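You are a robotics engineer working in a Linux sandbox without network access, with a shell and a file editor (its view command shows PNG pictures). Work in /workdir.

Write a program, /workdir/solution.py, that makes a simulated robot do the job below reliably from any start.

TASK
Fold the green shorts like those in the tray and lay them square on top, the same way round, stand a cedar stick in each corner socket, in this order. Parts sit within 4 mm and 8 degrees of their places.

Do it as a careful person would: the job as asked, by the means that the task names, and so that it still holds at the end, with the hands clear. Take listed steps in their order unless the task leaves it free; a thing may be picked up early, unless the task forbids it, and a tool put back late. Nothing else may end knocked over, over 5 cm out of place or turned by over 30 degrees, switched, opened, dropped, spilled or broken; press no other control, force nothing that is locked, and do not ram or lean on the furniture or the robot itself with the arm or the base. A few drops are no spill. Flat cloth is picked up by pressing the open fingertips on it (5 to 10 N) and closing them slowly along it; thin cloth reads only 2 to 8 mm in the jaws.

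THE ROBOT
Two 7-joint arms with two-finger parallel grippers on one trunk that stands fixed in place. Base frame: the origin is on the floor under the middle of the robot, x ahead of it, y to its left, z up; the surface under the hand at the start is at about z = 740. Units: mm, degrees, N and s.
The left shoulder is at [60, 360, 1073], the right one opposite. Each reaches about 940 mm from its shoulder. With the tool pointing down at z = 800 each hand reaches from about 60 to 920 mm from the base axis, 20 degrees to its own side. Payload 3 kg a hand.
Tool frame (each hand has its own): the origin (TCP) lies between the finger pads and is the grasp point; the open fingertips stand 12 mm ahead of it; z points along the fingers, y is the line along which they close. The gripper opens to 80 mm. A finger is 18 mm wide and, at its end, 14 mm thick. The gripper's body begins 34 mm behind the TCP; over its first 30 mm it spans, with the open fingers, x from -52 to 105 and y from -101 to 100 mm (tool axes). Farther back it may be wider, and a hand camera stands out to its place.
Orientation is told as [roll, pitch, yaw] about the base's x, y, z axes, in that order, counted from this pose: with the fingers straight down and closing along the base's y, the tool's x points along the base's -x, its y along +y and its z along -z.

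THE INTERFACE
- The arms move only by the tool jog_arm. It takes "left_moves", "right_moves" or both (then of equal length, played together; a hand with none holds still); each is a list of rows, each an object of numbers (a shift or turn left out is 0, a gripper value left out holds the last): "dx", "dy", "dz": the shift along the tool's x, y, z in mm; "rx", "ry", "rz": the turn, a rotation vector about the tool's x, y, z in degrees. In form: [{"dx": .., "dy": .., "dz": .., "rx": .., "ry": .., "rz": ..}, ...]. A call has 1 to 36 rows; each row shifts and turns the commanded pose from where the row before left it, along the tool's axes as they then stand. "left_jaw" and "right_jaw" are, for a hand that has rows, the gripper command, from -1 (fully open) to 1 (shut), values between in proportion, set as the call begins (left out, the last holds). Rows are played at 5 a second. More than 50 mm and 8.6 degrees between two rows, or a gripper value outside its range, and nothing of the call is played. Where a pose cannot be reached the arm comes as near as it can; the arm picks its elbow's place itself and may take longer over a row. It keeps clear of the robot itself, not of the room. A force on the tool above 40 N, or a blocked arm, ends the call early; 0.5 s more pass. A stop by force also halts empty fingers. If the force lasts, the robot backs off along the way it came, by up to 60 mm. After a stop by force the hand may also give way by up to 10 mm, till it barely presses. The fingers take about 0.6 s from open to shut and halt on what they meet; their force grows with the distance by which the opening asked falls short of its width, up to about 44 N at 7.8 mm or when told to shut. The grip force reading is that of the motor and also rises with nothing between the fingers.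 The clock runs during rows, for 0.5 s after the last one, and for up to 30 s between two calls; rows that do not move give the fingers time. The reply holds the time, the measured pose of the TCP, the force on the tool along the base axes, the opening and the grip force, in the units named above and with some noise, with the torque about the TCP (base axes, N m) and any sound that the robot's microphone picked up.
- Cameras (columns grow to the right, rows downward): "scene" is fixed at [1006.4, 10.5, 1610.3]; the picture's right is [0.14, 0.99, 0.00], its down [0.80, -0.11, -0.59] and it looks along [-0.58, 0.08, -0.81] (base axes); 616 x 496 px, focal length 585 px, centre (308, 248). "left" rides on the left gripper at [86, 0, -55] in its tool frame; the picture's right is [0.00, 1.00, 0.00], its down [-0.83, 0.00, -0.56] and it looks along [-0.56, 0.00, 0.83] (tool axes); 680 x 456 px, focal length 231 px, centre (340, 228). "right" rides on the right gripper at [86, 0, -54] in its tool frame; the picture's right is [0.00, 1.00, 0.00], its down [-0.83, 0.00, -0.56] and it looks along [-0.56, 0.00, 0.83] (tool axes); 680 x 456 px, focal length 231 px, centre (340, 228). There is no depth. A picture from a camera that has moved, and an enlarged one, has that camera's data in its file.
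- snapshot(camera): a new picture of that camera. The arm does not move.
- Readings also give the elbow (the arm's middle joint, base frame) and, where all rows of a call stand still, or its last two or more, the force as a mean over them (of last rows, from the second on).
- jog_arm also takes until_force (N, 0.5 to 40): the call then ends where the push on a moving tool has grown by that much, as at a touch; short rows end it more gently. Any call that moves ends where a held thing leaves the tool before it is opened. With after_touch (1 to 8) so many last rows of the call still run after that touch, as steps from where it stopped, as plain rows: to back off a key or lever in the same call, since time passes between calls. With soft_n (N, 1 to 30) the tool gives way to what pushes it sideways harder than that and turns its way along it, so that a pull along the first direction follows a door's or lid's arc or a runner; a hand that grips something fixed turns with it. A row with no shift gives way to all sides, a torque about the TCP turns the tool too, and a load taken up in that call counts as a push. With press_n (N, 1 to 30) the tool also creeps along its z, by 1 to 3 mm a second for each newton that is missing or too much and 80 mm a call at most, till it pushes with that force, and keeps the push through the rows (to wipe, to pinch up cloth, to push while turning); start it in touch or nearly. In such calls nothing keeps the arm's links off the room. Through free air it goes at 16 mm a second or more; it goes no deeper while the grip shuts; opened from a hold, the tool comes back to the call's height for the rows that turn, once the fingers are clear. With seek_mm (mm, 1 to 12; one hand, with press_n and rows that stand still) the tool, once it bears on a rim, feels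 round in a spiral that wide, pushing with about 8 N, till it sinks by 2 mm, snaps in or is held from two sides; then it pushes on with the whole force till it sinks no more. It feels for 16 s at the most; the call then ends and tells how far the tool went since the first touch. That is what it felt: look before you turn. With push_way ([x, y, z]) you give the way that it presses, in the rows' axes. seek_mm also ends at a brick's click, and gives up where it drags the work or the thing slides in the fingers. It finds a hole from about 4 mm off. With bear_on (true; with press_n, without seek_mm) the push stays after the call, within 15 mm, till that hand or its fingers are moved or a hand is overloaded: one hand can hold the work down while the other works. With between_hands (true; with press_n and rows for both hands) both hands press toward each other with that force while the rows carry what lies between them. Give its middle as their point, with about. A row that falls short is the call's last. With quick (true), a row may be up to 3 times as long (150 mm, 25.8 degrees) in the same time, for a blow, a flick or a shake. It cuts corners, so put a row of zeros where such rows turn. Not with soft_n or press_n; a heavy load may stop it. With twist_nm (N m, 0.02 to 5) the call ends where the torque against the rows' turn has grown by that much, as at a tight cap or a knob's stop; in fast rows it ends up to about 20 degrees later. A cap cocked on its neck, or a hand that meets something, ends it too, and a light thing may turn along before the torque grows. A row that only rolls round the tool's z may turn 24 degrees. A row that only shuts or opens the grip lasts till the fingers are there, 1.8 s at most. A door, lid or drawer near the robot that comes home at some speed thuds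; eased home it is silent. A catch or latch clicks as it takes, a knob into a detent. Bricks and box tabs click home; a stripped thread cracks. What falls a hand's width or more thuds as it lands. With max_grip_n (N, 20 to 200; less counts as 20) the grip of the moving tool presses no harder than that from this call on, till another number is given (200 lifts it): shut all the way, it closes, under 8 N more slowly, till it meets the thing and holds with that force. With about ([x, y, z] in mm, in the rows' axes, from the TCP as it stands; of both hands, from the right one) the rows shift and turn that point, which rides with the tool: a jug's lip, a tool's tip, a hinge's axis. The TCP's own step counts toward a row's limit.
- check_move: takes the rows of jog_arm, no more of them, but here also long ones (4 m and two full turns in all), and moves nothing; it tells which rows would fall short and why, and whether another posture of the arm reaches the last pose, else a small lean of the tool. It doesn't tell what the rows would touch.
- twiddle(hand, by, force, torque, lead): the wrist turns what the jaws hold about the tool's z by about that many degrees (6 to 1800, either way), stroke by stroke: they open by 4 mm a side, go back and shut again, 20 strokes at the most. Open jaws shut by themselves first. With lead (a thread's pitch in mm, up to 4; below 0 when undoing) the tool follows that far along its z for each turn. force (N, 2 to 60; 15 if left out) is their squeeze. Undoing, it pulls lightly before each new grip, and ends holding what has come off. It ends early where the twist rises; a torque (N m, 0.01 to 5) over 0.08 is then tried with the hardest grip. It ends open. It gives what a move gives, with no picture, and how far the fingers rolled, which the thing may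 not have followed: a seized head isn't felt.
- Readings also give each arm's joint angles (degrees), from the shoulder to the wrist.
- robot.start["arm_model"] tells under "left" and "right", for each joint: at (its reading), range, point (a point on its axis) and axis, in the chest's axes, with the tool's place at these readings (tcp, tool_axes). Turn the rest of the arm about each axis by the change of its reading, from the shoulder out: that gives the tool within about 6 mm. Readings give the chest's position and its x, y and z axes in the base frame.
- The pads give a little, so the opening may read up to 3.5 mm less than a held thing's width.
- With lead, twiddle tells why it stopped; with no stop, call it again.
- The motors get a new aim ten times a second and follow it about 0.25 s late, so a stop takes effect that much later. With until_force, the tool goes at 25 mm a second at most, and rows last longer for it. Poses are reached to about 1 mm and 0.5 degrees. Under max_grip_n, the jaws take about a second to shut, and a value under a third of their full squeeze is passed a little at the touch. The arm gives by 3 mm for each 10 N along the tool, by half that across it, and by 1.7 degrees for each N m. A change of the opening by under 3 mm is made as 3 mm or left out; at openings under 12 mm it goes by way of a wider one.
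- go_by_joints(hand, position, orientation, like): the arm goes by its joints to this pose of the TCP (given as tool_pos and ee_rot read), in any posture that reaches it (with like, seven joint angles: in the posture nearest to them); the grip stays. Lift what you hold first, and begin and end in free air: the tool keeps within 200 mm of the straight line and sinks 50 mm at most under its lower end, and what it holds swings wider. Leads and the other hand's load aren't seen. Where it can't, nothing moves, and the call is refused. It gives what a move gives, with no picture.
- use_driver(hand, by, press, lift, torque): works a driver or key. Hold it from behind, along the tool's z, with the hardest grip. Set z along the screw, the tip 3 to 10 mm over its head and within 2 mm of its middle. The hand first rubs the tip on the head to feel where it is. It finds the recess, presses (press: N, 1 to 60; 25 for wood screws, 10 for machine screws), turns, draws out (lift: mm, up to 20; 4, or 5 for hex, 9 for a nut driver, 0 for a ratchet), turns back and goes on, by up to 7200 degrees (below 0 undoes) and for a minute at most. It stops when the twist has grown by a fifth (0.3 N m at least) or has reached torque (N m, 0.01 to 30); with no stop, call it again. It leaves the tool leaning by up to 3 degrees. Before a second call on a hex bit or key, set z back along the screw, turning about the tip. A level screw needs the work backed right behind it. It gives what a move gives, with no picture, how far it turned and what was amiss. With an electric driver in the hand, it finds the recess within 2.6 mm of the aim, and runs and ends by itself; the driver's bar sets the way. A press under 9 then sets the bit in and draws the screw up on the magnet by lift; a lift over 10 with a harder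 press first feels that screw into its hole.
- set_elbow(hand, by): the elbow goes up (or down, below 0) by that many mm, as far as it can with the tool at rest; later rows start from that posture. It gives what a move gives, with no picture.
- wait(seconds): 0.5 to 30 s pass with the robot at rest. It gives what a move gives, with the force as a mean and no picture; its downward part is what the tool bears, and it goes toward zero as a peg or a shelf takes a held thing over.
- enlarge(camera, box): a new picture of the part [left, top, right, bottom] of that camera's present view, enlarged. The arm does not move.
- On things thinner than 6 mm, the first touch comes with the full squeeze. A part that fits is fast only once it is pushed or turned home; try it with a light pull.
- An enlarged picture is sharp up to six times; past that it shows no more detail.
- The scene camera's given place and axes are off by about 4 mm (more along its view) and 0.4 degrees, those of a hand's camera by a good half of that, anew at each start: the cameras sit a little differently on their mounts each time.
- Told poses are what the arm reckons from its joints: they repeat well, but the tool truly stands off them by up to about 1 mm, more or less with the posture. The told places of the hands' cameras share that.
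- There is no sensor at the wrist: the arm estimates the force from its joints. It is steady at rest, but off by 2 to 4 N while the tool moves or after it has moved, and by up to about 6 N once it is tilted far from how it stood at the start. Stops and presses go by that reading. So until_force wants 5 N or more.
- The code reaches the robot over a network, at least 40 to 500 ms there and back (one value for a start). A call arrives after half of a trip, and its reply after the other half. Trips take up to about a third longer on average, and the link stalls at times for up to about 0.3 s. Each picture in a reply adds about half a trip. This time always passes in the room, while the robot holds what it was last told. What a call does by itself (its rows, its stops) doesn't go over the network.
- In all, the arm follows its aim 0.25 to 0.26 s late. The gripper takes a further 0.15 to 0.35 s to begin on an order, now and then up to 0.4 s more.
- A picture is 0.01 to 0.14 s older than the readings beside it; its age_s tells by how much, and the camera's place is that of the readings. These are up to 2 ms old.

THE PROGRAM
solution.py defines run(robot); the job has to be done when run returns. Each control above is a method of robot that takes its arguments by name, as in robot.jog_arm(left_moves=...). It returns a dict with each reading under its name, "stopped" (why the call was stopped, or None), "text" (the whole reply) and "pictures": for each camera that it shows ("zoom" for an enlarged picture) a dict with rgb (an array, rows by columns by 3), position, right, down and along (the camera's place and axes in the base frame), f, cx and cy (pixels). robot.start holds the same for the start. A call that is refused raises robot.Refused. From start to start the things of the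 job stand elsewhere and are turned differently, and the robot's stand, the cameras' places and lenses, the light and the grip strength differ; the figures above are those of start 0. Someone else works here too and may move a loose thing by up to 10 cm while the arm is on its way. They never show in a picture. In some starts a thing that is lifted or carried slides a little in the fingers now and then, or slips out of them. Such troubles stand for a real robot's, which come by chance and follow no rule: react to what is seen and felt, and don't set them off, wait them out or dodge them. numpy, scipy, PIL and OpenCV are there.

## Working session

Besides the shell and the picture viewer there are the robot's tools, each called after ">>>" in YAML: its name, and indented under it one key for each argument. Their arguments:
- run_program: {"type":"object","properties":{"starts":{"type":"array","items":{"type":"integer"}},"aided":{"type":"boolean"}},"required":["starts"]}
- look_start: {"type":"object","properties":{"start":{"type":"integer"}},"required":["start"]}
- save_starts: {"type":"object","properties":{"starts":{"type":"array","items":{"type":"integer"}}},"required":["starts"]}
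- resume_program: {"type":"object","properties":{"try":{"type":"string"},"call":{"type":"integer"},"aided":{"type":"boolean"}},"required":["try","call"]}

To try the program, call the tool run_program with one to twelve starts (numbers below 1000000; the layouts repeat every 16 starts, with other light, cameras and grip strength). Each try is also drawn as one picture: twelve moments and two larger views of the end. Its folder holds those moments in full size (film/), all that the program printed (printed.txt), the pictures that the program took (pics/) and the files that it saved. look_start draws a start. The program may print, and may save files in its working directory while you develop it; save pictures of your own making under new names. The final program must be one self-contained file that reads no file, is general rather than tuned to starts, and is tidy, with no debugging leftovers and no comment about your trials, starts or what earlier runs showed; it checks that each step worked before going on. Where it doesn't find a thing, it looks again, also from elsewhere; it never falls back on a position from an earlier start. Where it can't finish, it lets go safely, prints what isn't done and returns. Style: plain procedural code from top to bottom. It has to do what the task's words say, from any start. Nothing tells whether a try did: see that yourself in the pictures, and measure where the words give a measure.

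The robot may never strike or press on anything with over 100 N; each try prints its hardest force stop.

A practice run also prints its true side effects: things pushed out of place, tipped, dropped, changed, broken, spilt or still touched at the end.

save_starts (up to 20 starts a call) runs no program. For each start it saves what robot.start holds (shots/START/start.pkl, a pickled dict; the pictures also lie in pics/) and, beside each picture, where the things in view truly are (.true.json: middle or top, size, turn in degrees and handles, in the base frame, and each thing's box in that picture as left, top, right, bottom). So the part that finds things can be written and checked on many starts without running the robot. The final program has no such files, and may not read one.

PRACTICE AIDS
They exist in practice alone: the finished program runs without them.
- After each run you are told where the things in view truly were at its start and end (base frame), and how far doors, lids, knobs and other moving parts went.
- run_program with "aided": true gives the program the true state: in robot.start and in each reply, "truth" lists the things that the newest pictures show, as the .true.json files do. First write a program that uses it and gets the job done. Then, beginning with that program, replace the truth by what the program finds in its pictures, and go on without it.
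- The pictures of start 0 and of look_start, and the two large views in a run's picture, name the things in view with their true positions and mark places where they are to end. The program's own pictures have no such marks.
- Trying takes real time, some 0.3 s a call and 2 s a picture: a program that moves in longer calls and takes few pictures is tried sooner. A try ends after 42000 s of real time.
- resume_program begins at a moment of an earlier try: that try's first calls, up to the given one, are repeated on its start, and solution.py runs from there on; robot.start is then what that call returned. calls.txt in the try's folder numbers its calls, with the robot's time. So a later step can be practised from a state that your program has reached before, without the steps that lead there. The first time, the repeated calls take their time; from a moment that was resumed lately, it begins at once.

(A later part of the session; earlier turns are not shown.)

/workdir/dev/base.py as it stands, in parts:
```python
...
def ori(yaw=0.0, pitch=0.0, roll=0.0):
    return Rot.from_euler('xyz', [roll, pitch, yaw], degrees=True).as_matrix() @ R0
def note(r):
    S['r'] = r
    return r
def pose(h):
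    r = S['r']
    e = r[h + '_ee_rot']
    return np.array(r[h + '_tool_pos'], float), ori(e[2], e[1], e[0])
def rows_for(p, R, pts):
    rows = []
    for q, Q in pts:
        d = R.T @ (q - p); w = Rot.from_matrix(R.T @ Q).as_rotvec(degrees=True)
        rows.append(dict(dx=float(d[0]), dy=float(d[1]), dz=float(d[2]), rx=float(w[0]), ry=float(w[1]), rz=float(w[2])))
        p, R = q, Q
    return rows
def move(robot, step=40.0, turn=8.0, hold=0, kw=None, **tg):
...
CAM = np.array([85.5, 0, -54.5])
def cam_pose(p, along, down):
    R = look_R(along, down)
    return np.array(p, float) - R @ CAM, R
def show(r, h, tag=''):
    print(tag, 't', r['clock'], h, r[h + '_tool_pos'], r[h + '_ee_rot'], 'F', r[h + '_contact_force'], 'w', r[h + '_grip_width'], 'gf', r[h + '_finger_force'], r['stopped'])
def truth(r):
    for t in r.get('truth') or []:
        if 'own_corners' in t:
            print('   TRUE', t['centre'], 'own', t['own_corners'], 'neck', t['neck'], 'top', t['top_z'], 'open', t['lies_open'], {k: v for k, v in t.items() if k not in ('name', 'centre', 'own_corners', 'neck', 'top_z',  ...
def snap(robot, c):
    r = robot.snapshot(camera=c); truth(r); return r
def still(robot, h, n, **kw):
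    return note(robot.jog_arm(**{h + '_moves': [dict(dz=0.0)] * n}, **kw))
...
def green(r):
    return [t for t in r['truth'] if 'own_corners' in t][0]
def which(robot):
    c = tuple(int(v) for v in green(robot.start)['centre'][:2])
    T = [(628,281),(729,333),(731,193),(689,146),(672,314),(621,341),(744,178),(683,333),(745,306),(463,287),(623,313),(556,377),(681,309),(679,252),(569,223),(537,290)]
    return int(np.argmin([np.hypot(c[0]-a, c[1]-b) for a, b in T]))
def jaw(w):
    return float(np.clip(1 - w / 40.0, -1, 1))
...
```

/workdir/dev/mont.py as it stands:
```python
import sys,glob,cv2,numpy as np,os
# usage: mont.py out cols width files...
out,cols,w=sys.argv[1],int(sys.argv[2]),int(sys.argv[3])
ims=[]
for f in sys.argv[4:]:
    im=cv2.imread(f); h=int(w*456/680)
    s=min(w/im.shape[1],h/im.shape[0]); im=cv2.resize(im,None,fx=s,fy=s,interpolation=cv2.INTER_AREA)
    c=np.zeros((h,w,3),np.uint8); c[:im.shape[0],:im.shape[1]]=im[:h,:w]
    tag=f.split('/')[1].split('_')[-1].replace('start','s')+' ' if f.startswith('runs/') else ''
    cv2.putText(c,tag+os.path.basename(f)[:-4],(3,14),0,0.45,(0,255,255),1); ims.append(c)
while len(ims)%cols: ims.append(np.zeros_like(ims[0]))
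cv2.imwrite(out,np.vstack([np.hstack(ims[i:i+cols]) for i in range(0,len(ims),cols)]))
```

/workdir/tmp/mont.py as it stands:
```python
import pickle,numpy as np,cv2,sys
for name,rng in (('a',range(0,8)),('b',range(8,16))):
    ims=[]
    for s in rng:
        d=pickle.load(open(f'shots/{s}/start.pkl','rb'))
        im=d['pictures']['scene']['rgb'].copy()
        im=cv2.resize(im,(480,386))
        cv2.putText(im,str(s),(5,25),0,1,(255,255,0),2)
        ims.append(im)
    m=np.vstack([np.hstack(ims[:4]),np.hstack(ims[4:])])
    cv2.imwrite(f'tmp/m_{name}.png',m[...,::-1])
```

```bash
cd /workdir; ls runs/005_start9/pics/*.png | xargs -n1 basename | tr '\n' ' '; python3 dev/mont.py tmp/m.png 4 480 $(ls runs/005_start9/pics/*.png | grep -v /000_) runs/005_start15/pics/015_zoom.png runs/005_start10/pics/015_zoom.png
```

```text
000_left.png 000_right.png 000_scene.png 008_right.png 010_right.png 013_right.png 019_left.png 021_left.png 025_left.png 028_left.png 029_right.png 030_scene.png 035_right.png 037_right.png 
```

View /workdir/tmp/m.png

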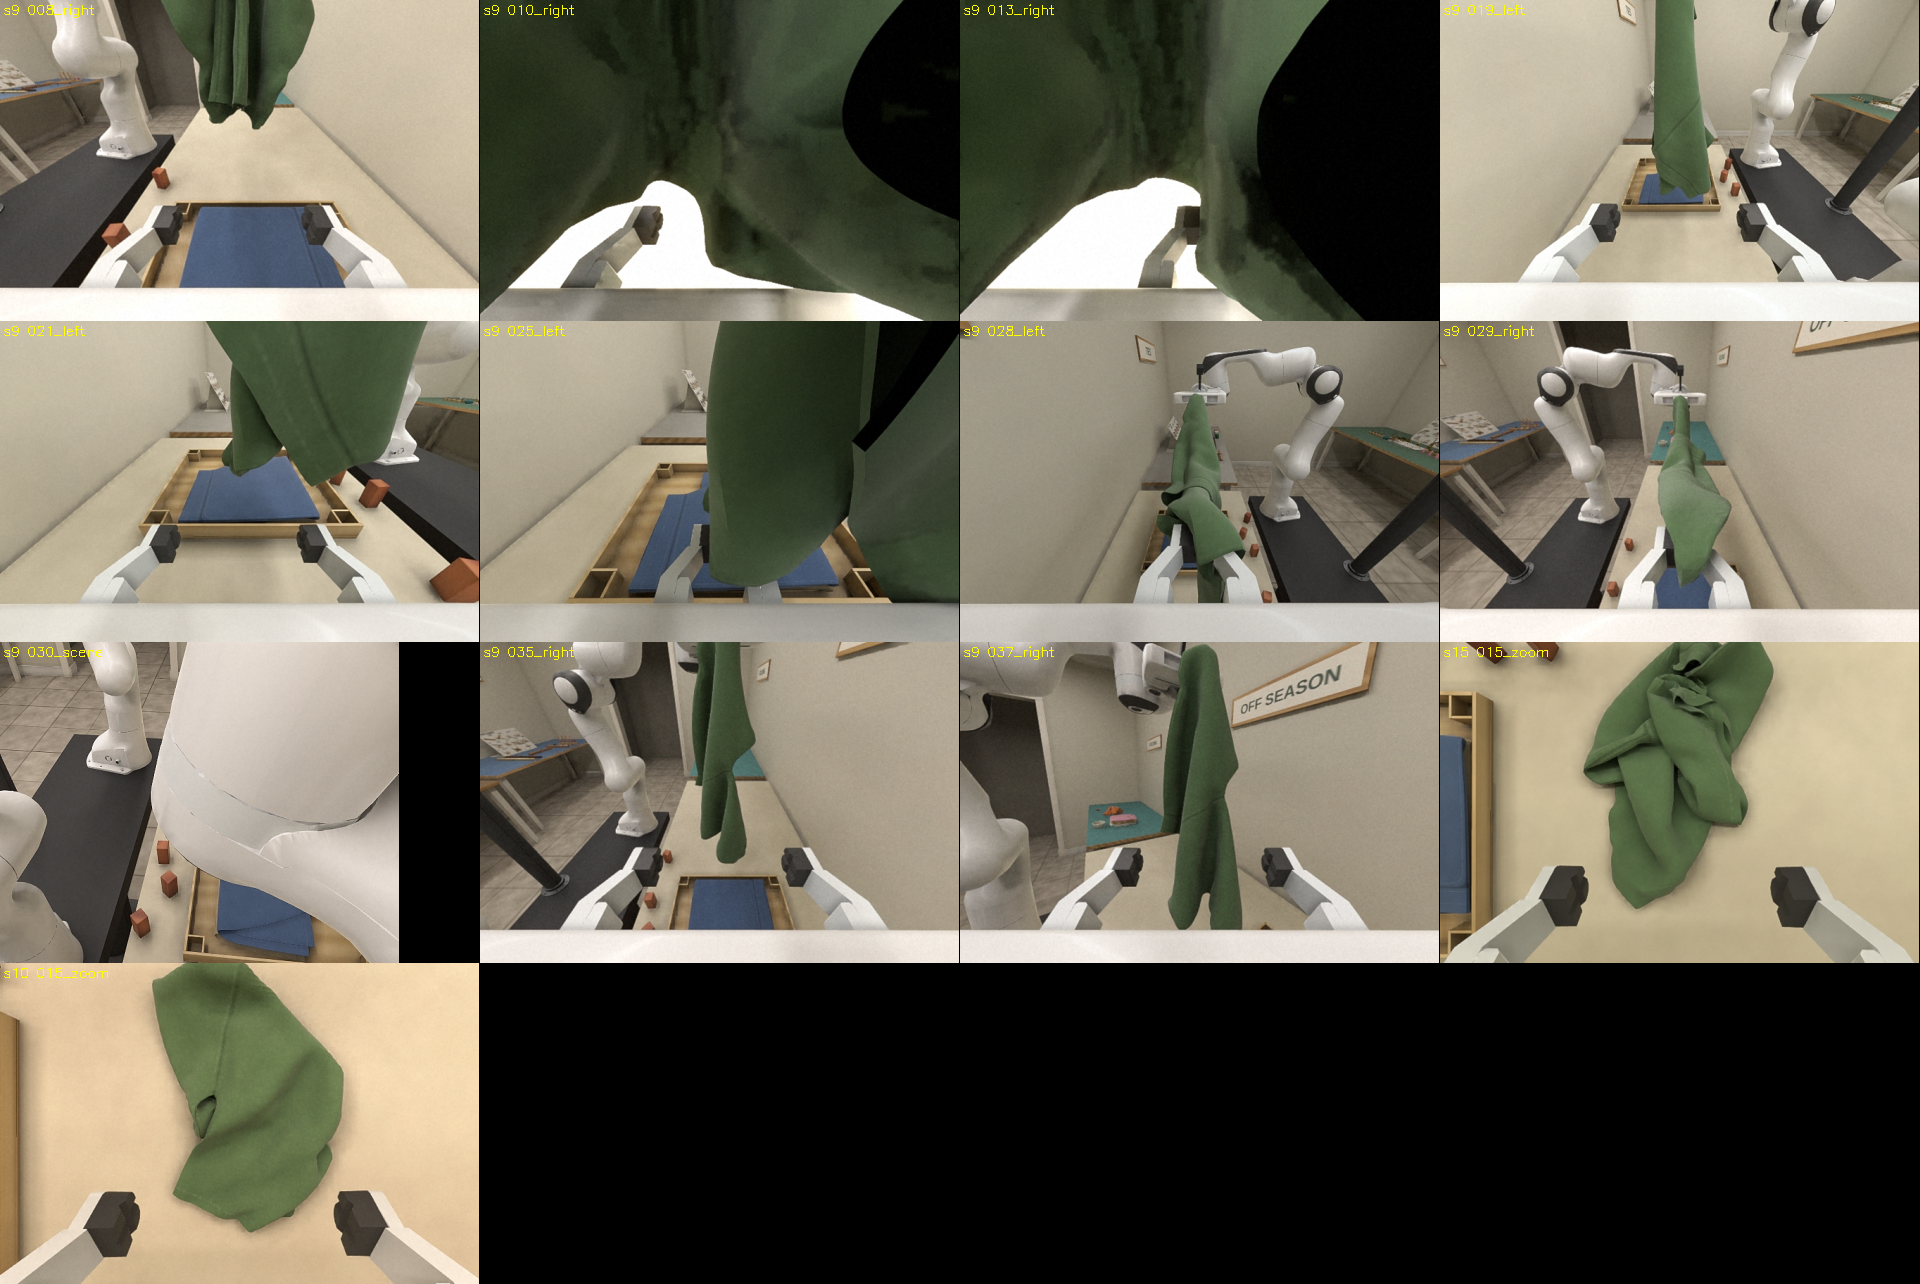

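```bash
cd /workdir; python3 - <<'E'
import cv2,numpy as np
def crop(f,b,s=2.4):
    im=cv2.imread(f)[b[1]:b[3],b[0]:b[2]]
    im=cv2.resize(im,(int(im.shape[1]*640/im.shape[0]),640),interpolation=cv2.INTER_CUBIC)
    return np.clip(255*(im/255.)**0.7,0,255).astype(np.uint8)
a=[crop('runs/005_start9/pics/008_right.png',(260,0,460,200)),crop('runs/005_start15/pics/015_zoom.png',(190,0,490,390)),crop('runs/004_start9/pics/021_right.png',(240,50,400,300))]
cv2.imwrite('tmp/m.png',np.hstack(a))
E
```

```text
(no output)
```

View /workdir/tmp/m.png

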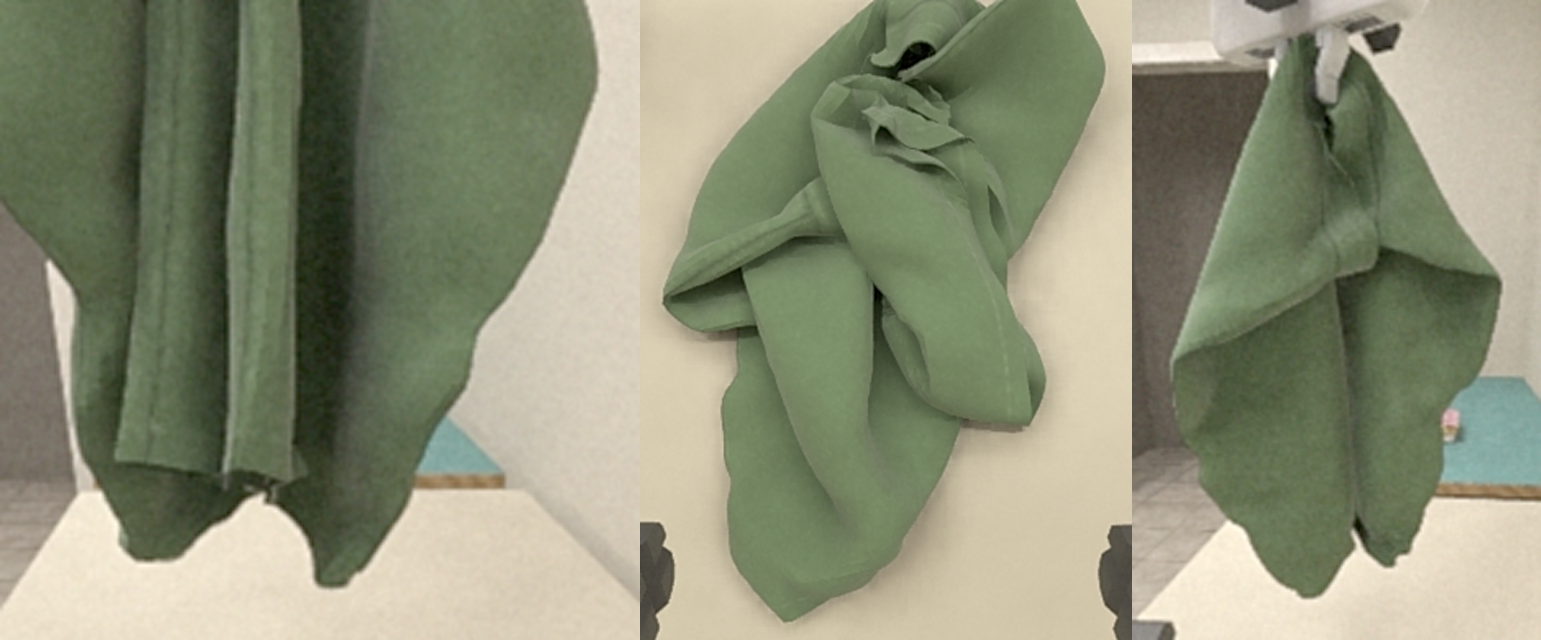

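```bash
cd /workdir; cat > dev/kin.py <<'E'
import numpy as np, pickle
from scipy.spatial.transform import Rotation as Rot
from scipy.optimize import least_squares
st = pickle.load(open('/workdir/shots/0/start.pkl','rb'))
M = st['arm_model']; CH = np.array([0,0,1073.])
def rod(a,t):
    K=np.array([[0,-a[2],a[1]],[a[2],0,-a[0]],[-a[1],a[0],0]]); return np.eye(3)+np.sin(t)*K+(1-np.cos(t))*K@K
def fk(h,q,full=False):
    m=M[h]; R=np.eye(3); t=np.zeros(3); P=[];A=[]
    for i in range(7):
        a=np.array(m['axis'][i]); a/=np.linalg.norm(a); p=np.array(m['point'][i])
        P.append(R@p+t+CH); A.append(R@a)
        Ri=rod(a,np.radians(q[i]-m['at'][i]))
        t=t+R@(p-Ri@p); R=R@Ri
    T=np.array(m['tool_axes']).T
    out=(R@np.array(m['tcp'])+t+CH, R@T)
    return out+(np.array(P),np.array(A)) if full else out
def ik(h,p,R,q0=None,margin=3,iters=120):
    m=M[h]; q=np.array(m['at'] if q0 is None else q0,float); lo,hi=np.array(m['range']).T; lo=lo+margin; hi=hi-margin
    for it in range(iters):
        x,Q,P,A=fk(h,q,True)
        e=np.r_[(p-x)/300,Rot.from_matrix(R@Q.T).as_rotvec()]
        if np.linalg.norm(e)<3e-4: break
        J=np.vstack([np.cross(A,x-P).T/300,A.T])
        w=np.ones(7)
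        for k in range(2):
            Jw=J*w; d=w*(Jw.T@np.linalg.solve(Jw@Jw.T+2e-3*np.eye(6),e))
            d=np.degrees(d); d*=min(1,12/np.abs(d).max())
            bad=((q+d>hi)|(q+d<lo))
            if not bad.any(): break
            w[bad]=0.02
        q=np.clip(q+d,lo,hi)
    return q,np.linalg.norm(e[:3])*300,np.degrees(np.linalg.norm(e[3:]))
def axes(z,xh):
    z=np.array(z,float); z/=np.linalg.norm(z); x=np.array(xh,float); x-=z*(x@z); x/=np.linalg.norm(x)
    return np.column_stack([x,np.cross(z,x),z])
if __name__=='__main__':
    for z in (800,):
      for tilt in (0,15,25,35,45,55):
        t=np.radians(tilt); out=[]
        for name,xh,q7 in (('camtop',[1,0,1],-164),('camside',[0,1,0],-74),('camnear',[-1,0,0],16)):
            R=axes([np.sin(t),0,-np.cos(t)],xh); q=np.array([0,30,0,90,0,90,q7]); best=0
            for r in range(740,930,4):
                q,e,a=ik('right',np.array([60+r,-360,z]),R,q)
                if e<1 and a<.5: best=r; qb=q.round()
                elif best: break
            out.append((name,best))
        print(z,tilt,out,qb)
E
python3 dev/kin.py
```

```text
800 0 [('camtop', 804), ('camside', 804), ('camnear', 804)] [-1. 79.  2. 31. -2. 71.  1.]
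800 15 [('camtop', 852), ('camside', 852), ('camnear', 852)] [-0. 83.  2. 27. -2. 55.  0.]
800 25 [('camtop', 876), ('camside', 876), ('camnear', 876)] [-1. 84.  3. 29. -4. 42.  1.]
800 35 [('camtop', 892), ('camside', 892), ('camnear', 892)] [-2. 84.  4. 34. -6. 27.  2.]
800 45 [('camtop', 900), ('camside', 804), ('camnear', 900)] [-2. 85.  5. 36. -9. 13.  4.]
800 55 [('camtop', 900), ('camside', 900), ('camnear', 900)] [ 0. 88. -0. 37.  0. -0. -0.]
```

```bash
cd /workdir; cat >> dev/base.py <<'E'
def glide(robot, step=48.0, turn=8.4, ramp=5, hold=0, kw=None, **tg):
    # like move, with eased start and end; long calls are split
    kw = dict(kw or {})
    way = {h: [pose(h)] + [(np.array(q, float), Q) for q, Q in tg[h]] for h in tg}
    legs = len(next(iter(tg.values())))
    cost = [max(1e-6, *[max(np.linalg.norm(w[i + 1][0] - w[i][0]) / step, Rot.from_matrix(w[i][1].T @ w[i + 1][1]).magnitude() * 57.2958 / turn) for w in way.values()]) for i in range(legs)]
    cum = np.r_[0, np.cumsum(cost)]
    v = np.convolve(np.ones(int(np.ceil(cum[-1]))), np.ones(ramp))
    s = np.cumsum(v) / v.sum() * cum[-1]
    rows = {}
    for h, w in way.items():
        pts = []
        for x in s:
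            i = min(legs - 1, int(np.searchsorted(cum, x, side='right')) - 1); f = (x - cum[i]) / cost[i]
            pts.append((w[i][0] + f * (w[i + 1][0] - w[i][0]), w[i][1] @ Rot.from_rotvec(f * Rot.from_matrix(w[i][1].T @ w[i + 1][1]).as_rotvec()).as_matrix()))
        rows[h] = rows_for(*w[0], pts + [pts[-1]] * hold)
    N = len(s) + hold
    for a in range(0, N, 36):
        r = note(robot.jog_arm(**{h + '_moves': rows[h][a:a + 36] for h in tg}, **kw))
        if r['stopped']:
            print('STOPPED', r['stopped'][:90])
            break
    return r
def project(pic, p):
    d = np.array(p, float) - pic['position']
    return np.array([pic['cx'] + pic['f'] * (d @ pic['right']) / (d @ pic['along']), pic['cy'] + pic['f'] * (d @ pic['down']) / (d @ pic['along'])])
def zoom_at(robot, h, p, half):
    # enlarged picture round the point p, `half` mm up and down
    x, R = pose(h); C = R @ np.array([[0, 1, 0], [-0.8269, 0, -0.5624], [-0.5624, 0, 0.8269]]).T
    d = C.T @ (np.array(p, float) - (x + R @ CAM)); u = 340 + 230.7 * d[0] / d[2]; v = 228 + 230.7 * d[1] / d[2]; k = min(227, 230.7 * half / d[2])
    u = np.clip(u, k, 680 - k); v = np.clip(v, k, 456 - k)
    r = robot.enlarge(camera=h, box=[int(u - k), int(v - k), int(u + k), int(v + k)]); truth(r); return r
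E
cat > dev/e4.py <<'E'
def pinch(robot, h, p, R, w=80, zs=780, press=True, other={}):
    r = move(robot, step=48, turn=8.5, kw={h + '_jaw': jaw(w)}, **{h: [([p[0], p[1], 860], R), ([p[0], p[1], zs], R)]}, **other)
    if press:
        r = move(robot, step=5, kw=dict(until_force=6), **{h: [([p[0], p[1], 745], R)]}); show(r, h, 'touch')
        r = still(robot, h, 2, press_n=7, **{h + '_jaw': 1}); show(r, h, 'shut')
    else:
        r = still(robot, h, 1, **{h + '_jaw': 1}); show(r, h, 'shut')
def run(robot):
    note(robot.start); s = which(robot); print('start', s)
    t = green(robot.start)
    g = np.array(t['centre']); n = np.array(t['neck']); u = (n - g) * [1, 1, 0]; u /= np.linalg.norm(u); v = np.array([u[1], -u[0], 0])
    yaw = np.degrees(np.arctan2(u[1], u[0])) - 90
    RH = axes([0, 1, 0], [0, 0, 1]); LH = axes([0, -1, 0], [0, 0, 1])
    if s == 12:
        T = np.array([785, -100, 0.])
        r = move(robot, right=[cam_pose(T + [-150, 0, 1000], [0.3, 0, -1], [1, 0, 0])]); snap(robot, 'right')
        zoom_at(robot, 'right', T + [-179, -154, 776], 40); zoom_at(robot, 'right', T + [179, 154, 776], 40)
        r = move(robot, right=[(T + [-172, 0, 850], ori(0)), (T + [-172, 0, 778], ori(0))], kw=dict(right_jaw=1)); show(r, 'right')
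        r = move(robot, right=[(T + [-205, 0, 778], ori(0))], step=4, kw=dict(until_force=25)); show(r, 'right', 'pulled')
        print([(t['name'], t['centre']) for t in snap(robot, 'right')['truth']])
        r = move(robot, right=[(T + [-180, 0, 830], ori(0)), (T + [-80, 0, 830], ori(0)), (T + [-80, 0, 805], ori(0))]); show(r, 'right')
        r = move(robot, right=[(T + [-80, 0, 760], ori(0))], step=3, kw=dict(until_force=6)); show(r, 'right', 'on pile')
        x = pose('right')[0]
        r = move(robot, right=[(x + [30, 0, 0], ori(0))], step=5, kw=dict(press_n=6)); show(r, 'right', 'slid')
        print([(t['name'], t['centre']) for t in snap(robot, 'right')['truth']])
        r = move(robot, right=[(x + [0, 0, 100], ori(0))]); snap(robot, 'right')
        print(robot.check_move(left_moves=rows_for(*pose('left'), [(np.array([964, 54, 800.]), axes([.75, -.25, -.6], [0, 0, 1]))]))['text'])
        return
    rv = [cam_pose([480, -200, 1220], [0, 1, -0.3], [0, 0, -1])]
    def seam(d):
        return g + u * d + v * (0.0 * d)
    C = {11: (80, 80, 780, True), 15: (80, 40, 780, True), 10: (60, 60, 790, False), 14: (105, 45, 780, True), 5: (95, 80, 775, False)}
    if s in C:
        d, w, zs, press = C[s]
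        p = seam(d)
        pinch(robot, 'left', p, ori(yaw + 90), w, zs, press)
        r = glide(robot, left=[([p[0], p[1], 1150], ori(yaw + 90)), ([480, 200, 1320], ori(90))], right=rv * 2, hold=2); show(r, 'left')
        for y in (90, 0, -90, -180):
            if y != 90: glide(robot, left=[([480, 200, 1320], ori(y))], hold=1)
            zoom_at(robot, 'right', [480, 200, 1110], 280)
        zoom_at(robot, 'right', [480, 200, 1230], 120)
        return
    p = g + u * 90
    pinch(robot, 'left', p, ori(yaw))
    r = glide(robot, left=[([p[0], p[1], 1150], ori(yaw - 70)), ([480, 150, 1320], ori(-180))], right=rv * 2, hold=4); show(r, 'left')
    t = green(zoom_at(robot, 'right', [480, 150, 1110], 280))
    W = np.array(t['own_corners'][2:])
    if s == 9:
        c = W.mean(0) + [0, 0, 8]
        r = glide(robot, right=[(c - [0, 100, 0], RH), (c + [0, 10, 0], RH)], ramp=3); snap(robot, 'right')
        r = still(robot, 'right', 1, right_jaw=1); show(r, 'right', 'shut'); snap(robot, 'right')
        r = glide(robot, right=[([480, 150 - 160, 1320], RH)], hold=2); show(r, 'right'); snap(robot, 'right'); snap(robot, 'left'); snap(robot, 'scene')
        r = still(robot, 'left', 1, left_jaw=-1)
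        r = glide(robot, left=[([480, 250, 1400], ori(-180)), cam_pose([480, 400, 1250], [0, -1, -0.3], [0, 0, -1])], right=[([480, -10, 1320], RH)] * 2); show(r, 'left')
        zoom_at(robot, 'left', [480, 0, 1110], 280)
        r = glide(robot, left=[cam_pose([220, 280, 1250], [260, -280, -120], [0, 0, -1])]); show(r, 'left')
        zoom_at(robot, 'left', [480, 0, 1110], 280)
    else:
        # one waist corner, then the other
        k = int(np.argmin(W[:, 1])); c = W[k] + [0, 0, 8]
        side = np.sign(W[k][0] - W[1 - k][0])
        r = glide(robot, right=[(c + [side * 25, -100, 0], RH), (c + [side * 25, 0, 0], RH)], ramp=3); snap(robot, 'right')
        r = still(robot, 'right', 1, right_jaw=1); show(r, 'right', 'shut'); snap(robot, 'right')
        r = glide(robot, right=[([480, 150 - 170, 1330], RH)]); show(r, 'right')
        r = still(robot, 'left', 1, left_jaw=-1)
        r = glide(robot, left=[([480, 280, 1400], ori(-180)), cam_pose([480, 430, 1250], [0, -1, -0.2], [0, 0, -1])], right=[([480, -20, 1400], RH), ([480, -20, 1500], RH)], hold=3); show(r, 'left')
        zoom_at(robot, 'left', [480, 0, 1170], 360)
        r = glide(robot, left=[cam_pose([200, 320, 1250], [280, -320, -90], [0, 0, -1])]); show(r, 'left')
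        zoom_at(robot, 'left', [480, 0, 1170], 360)
        r = glide(robot, left=[cam_pose([700, 380, 1250], [-220, -380, -90], [0, 0, -1])]); show(r, 'left')
        t = green(zoom_at(robot, 'left', [480, 0, 1170], 360))
        c = np.array(t['own_corners'][3 - k]) + [0, 0, 10]
        r = glide(robot, left=[(c + [0, 120, 0], LH), (c + [0, -8, 0], LH)], ramp=3); snap(robot, 'left')
        r = still(robot, 'left', 1, left_jaw=1); show(r, 'left', 'shut'); snap(robot, 'left')
        r = glide(robot, left=[([480, 200, 1200], LH), ([480, 170, 1330], LH)], right=[([480, -80, 1420], RH), ([480, -170, 1330], RH)], hold=2); show(r, 'left')
        snap(robot, 'left'); snap(robot, 'right'); snap(robot, 'scene')
E
cat dev/base.py dev/e4.py > solution.py
```

```text
(no output)
```

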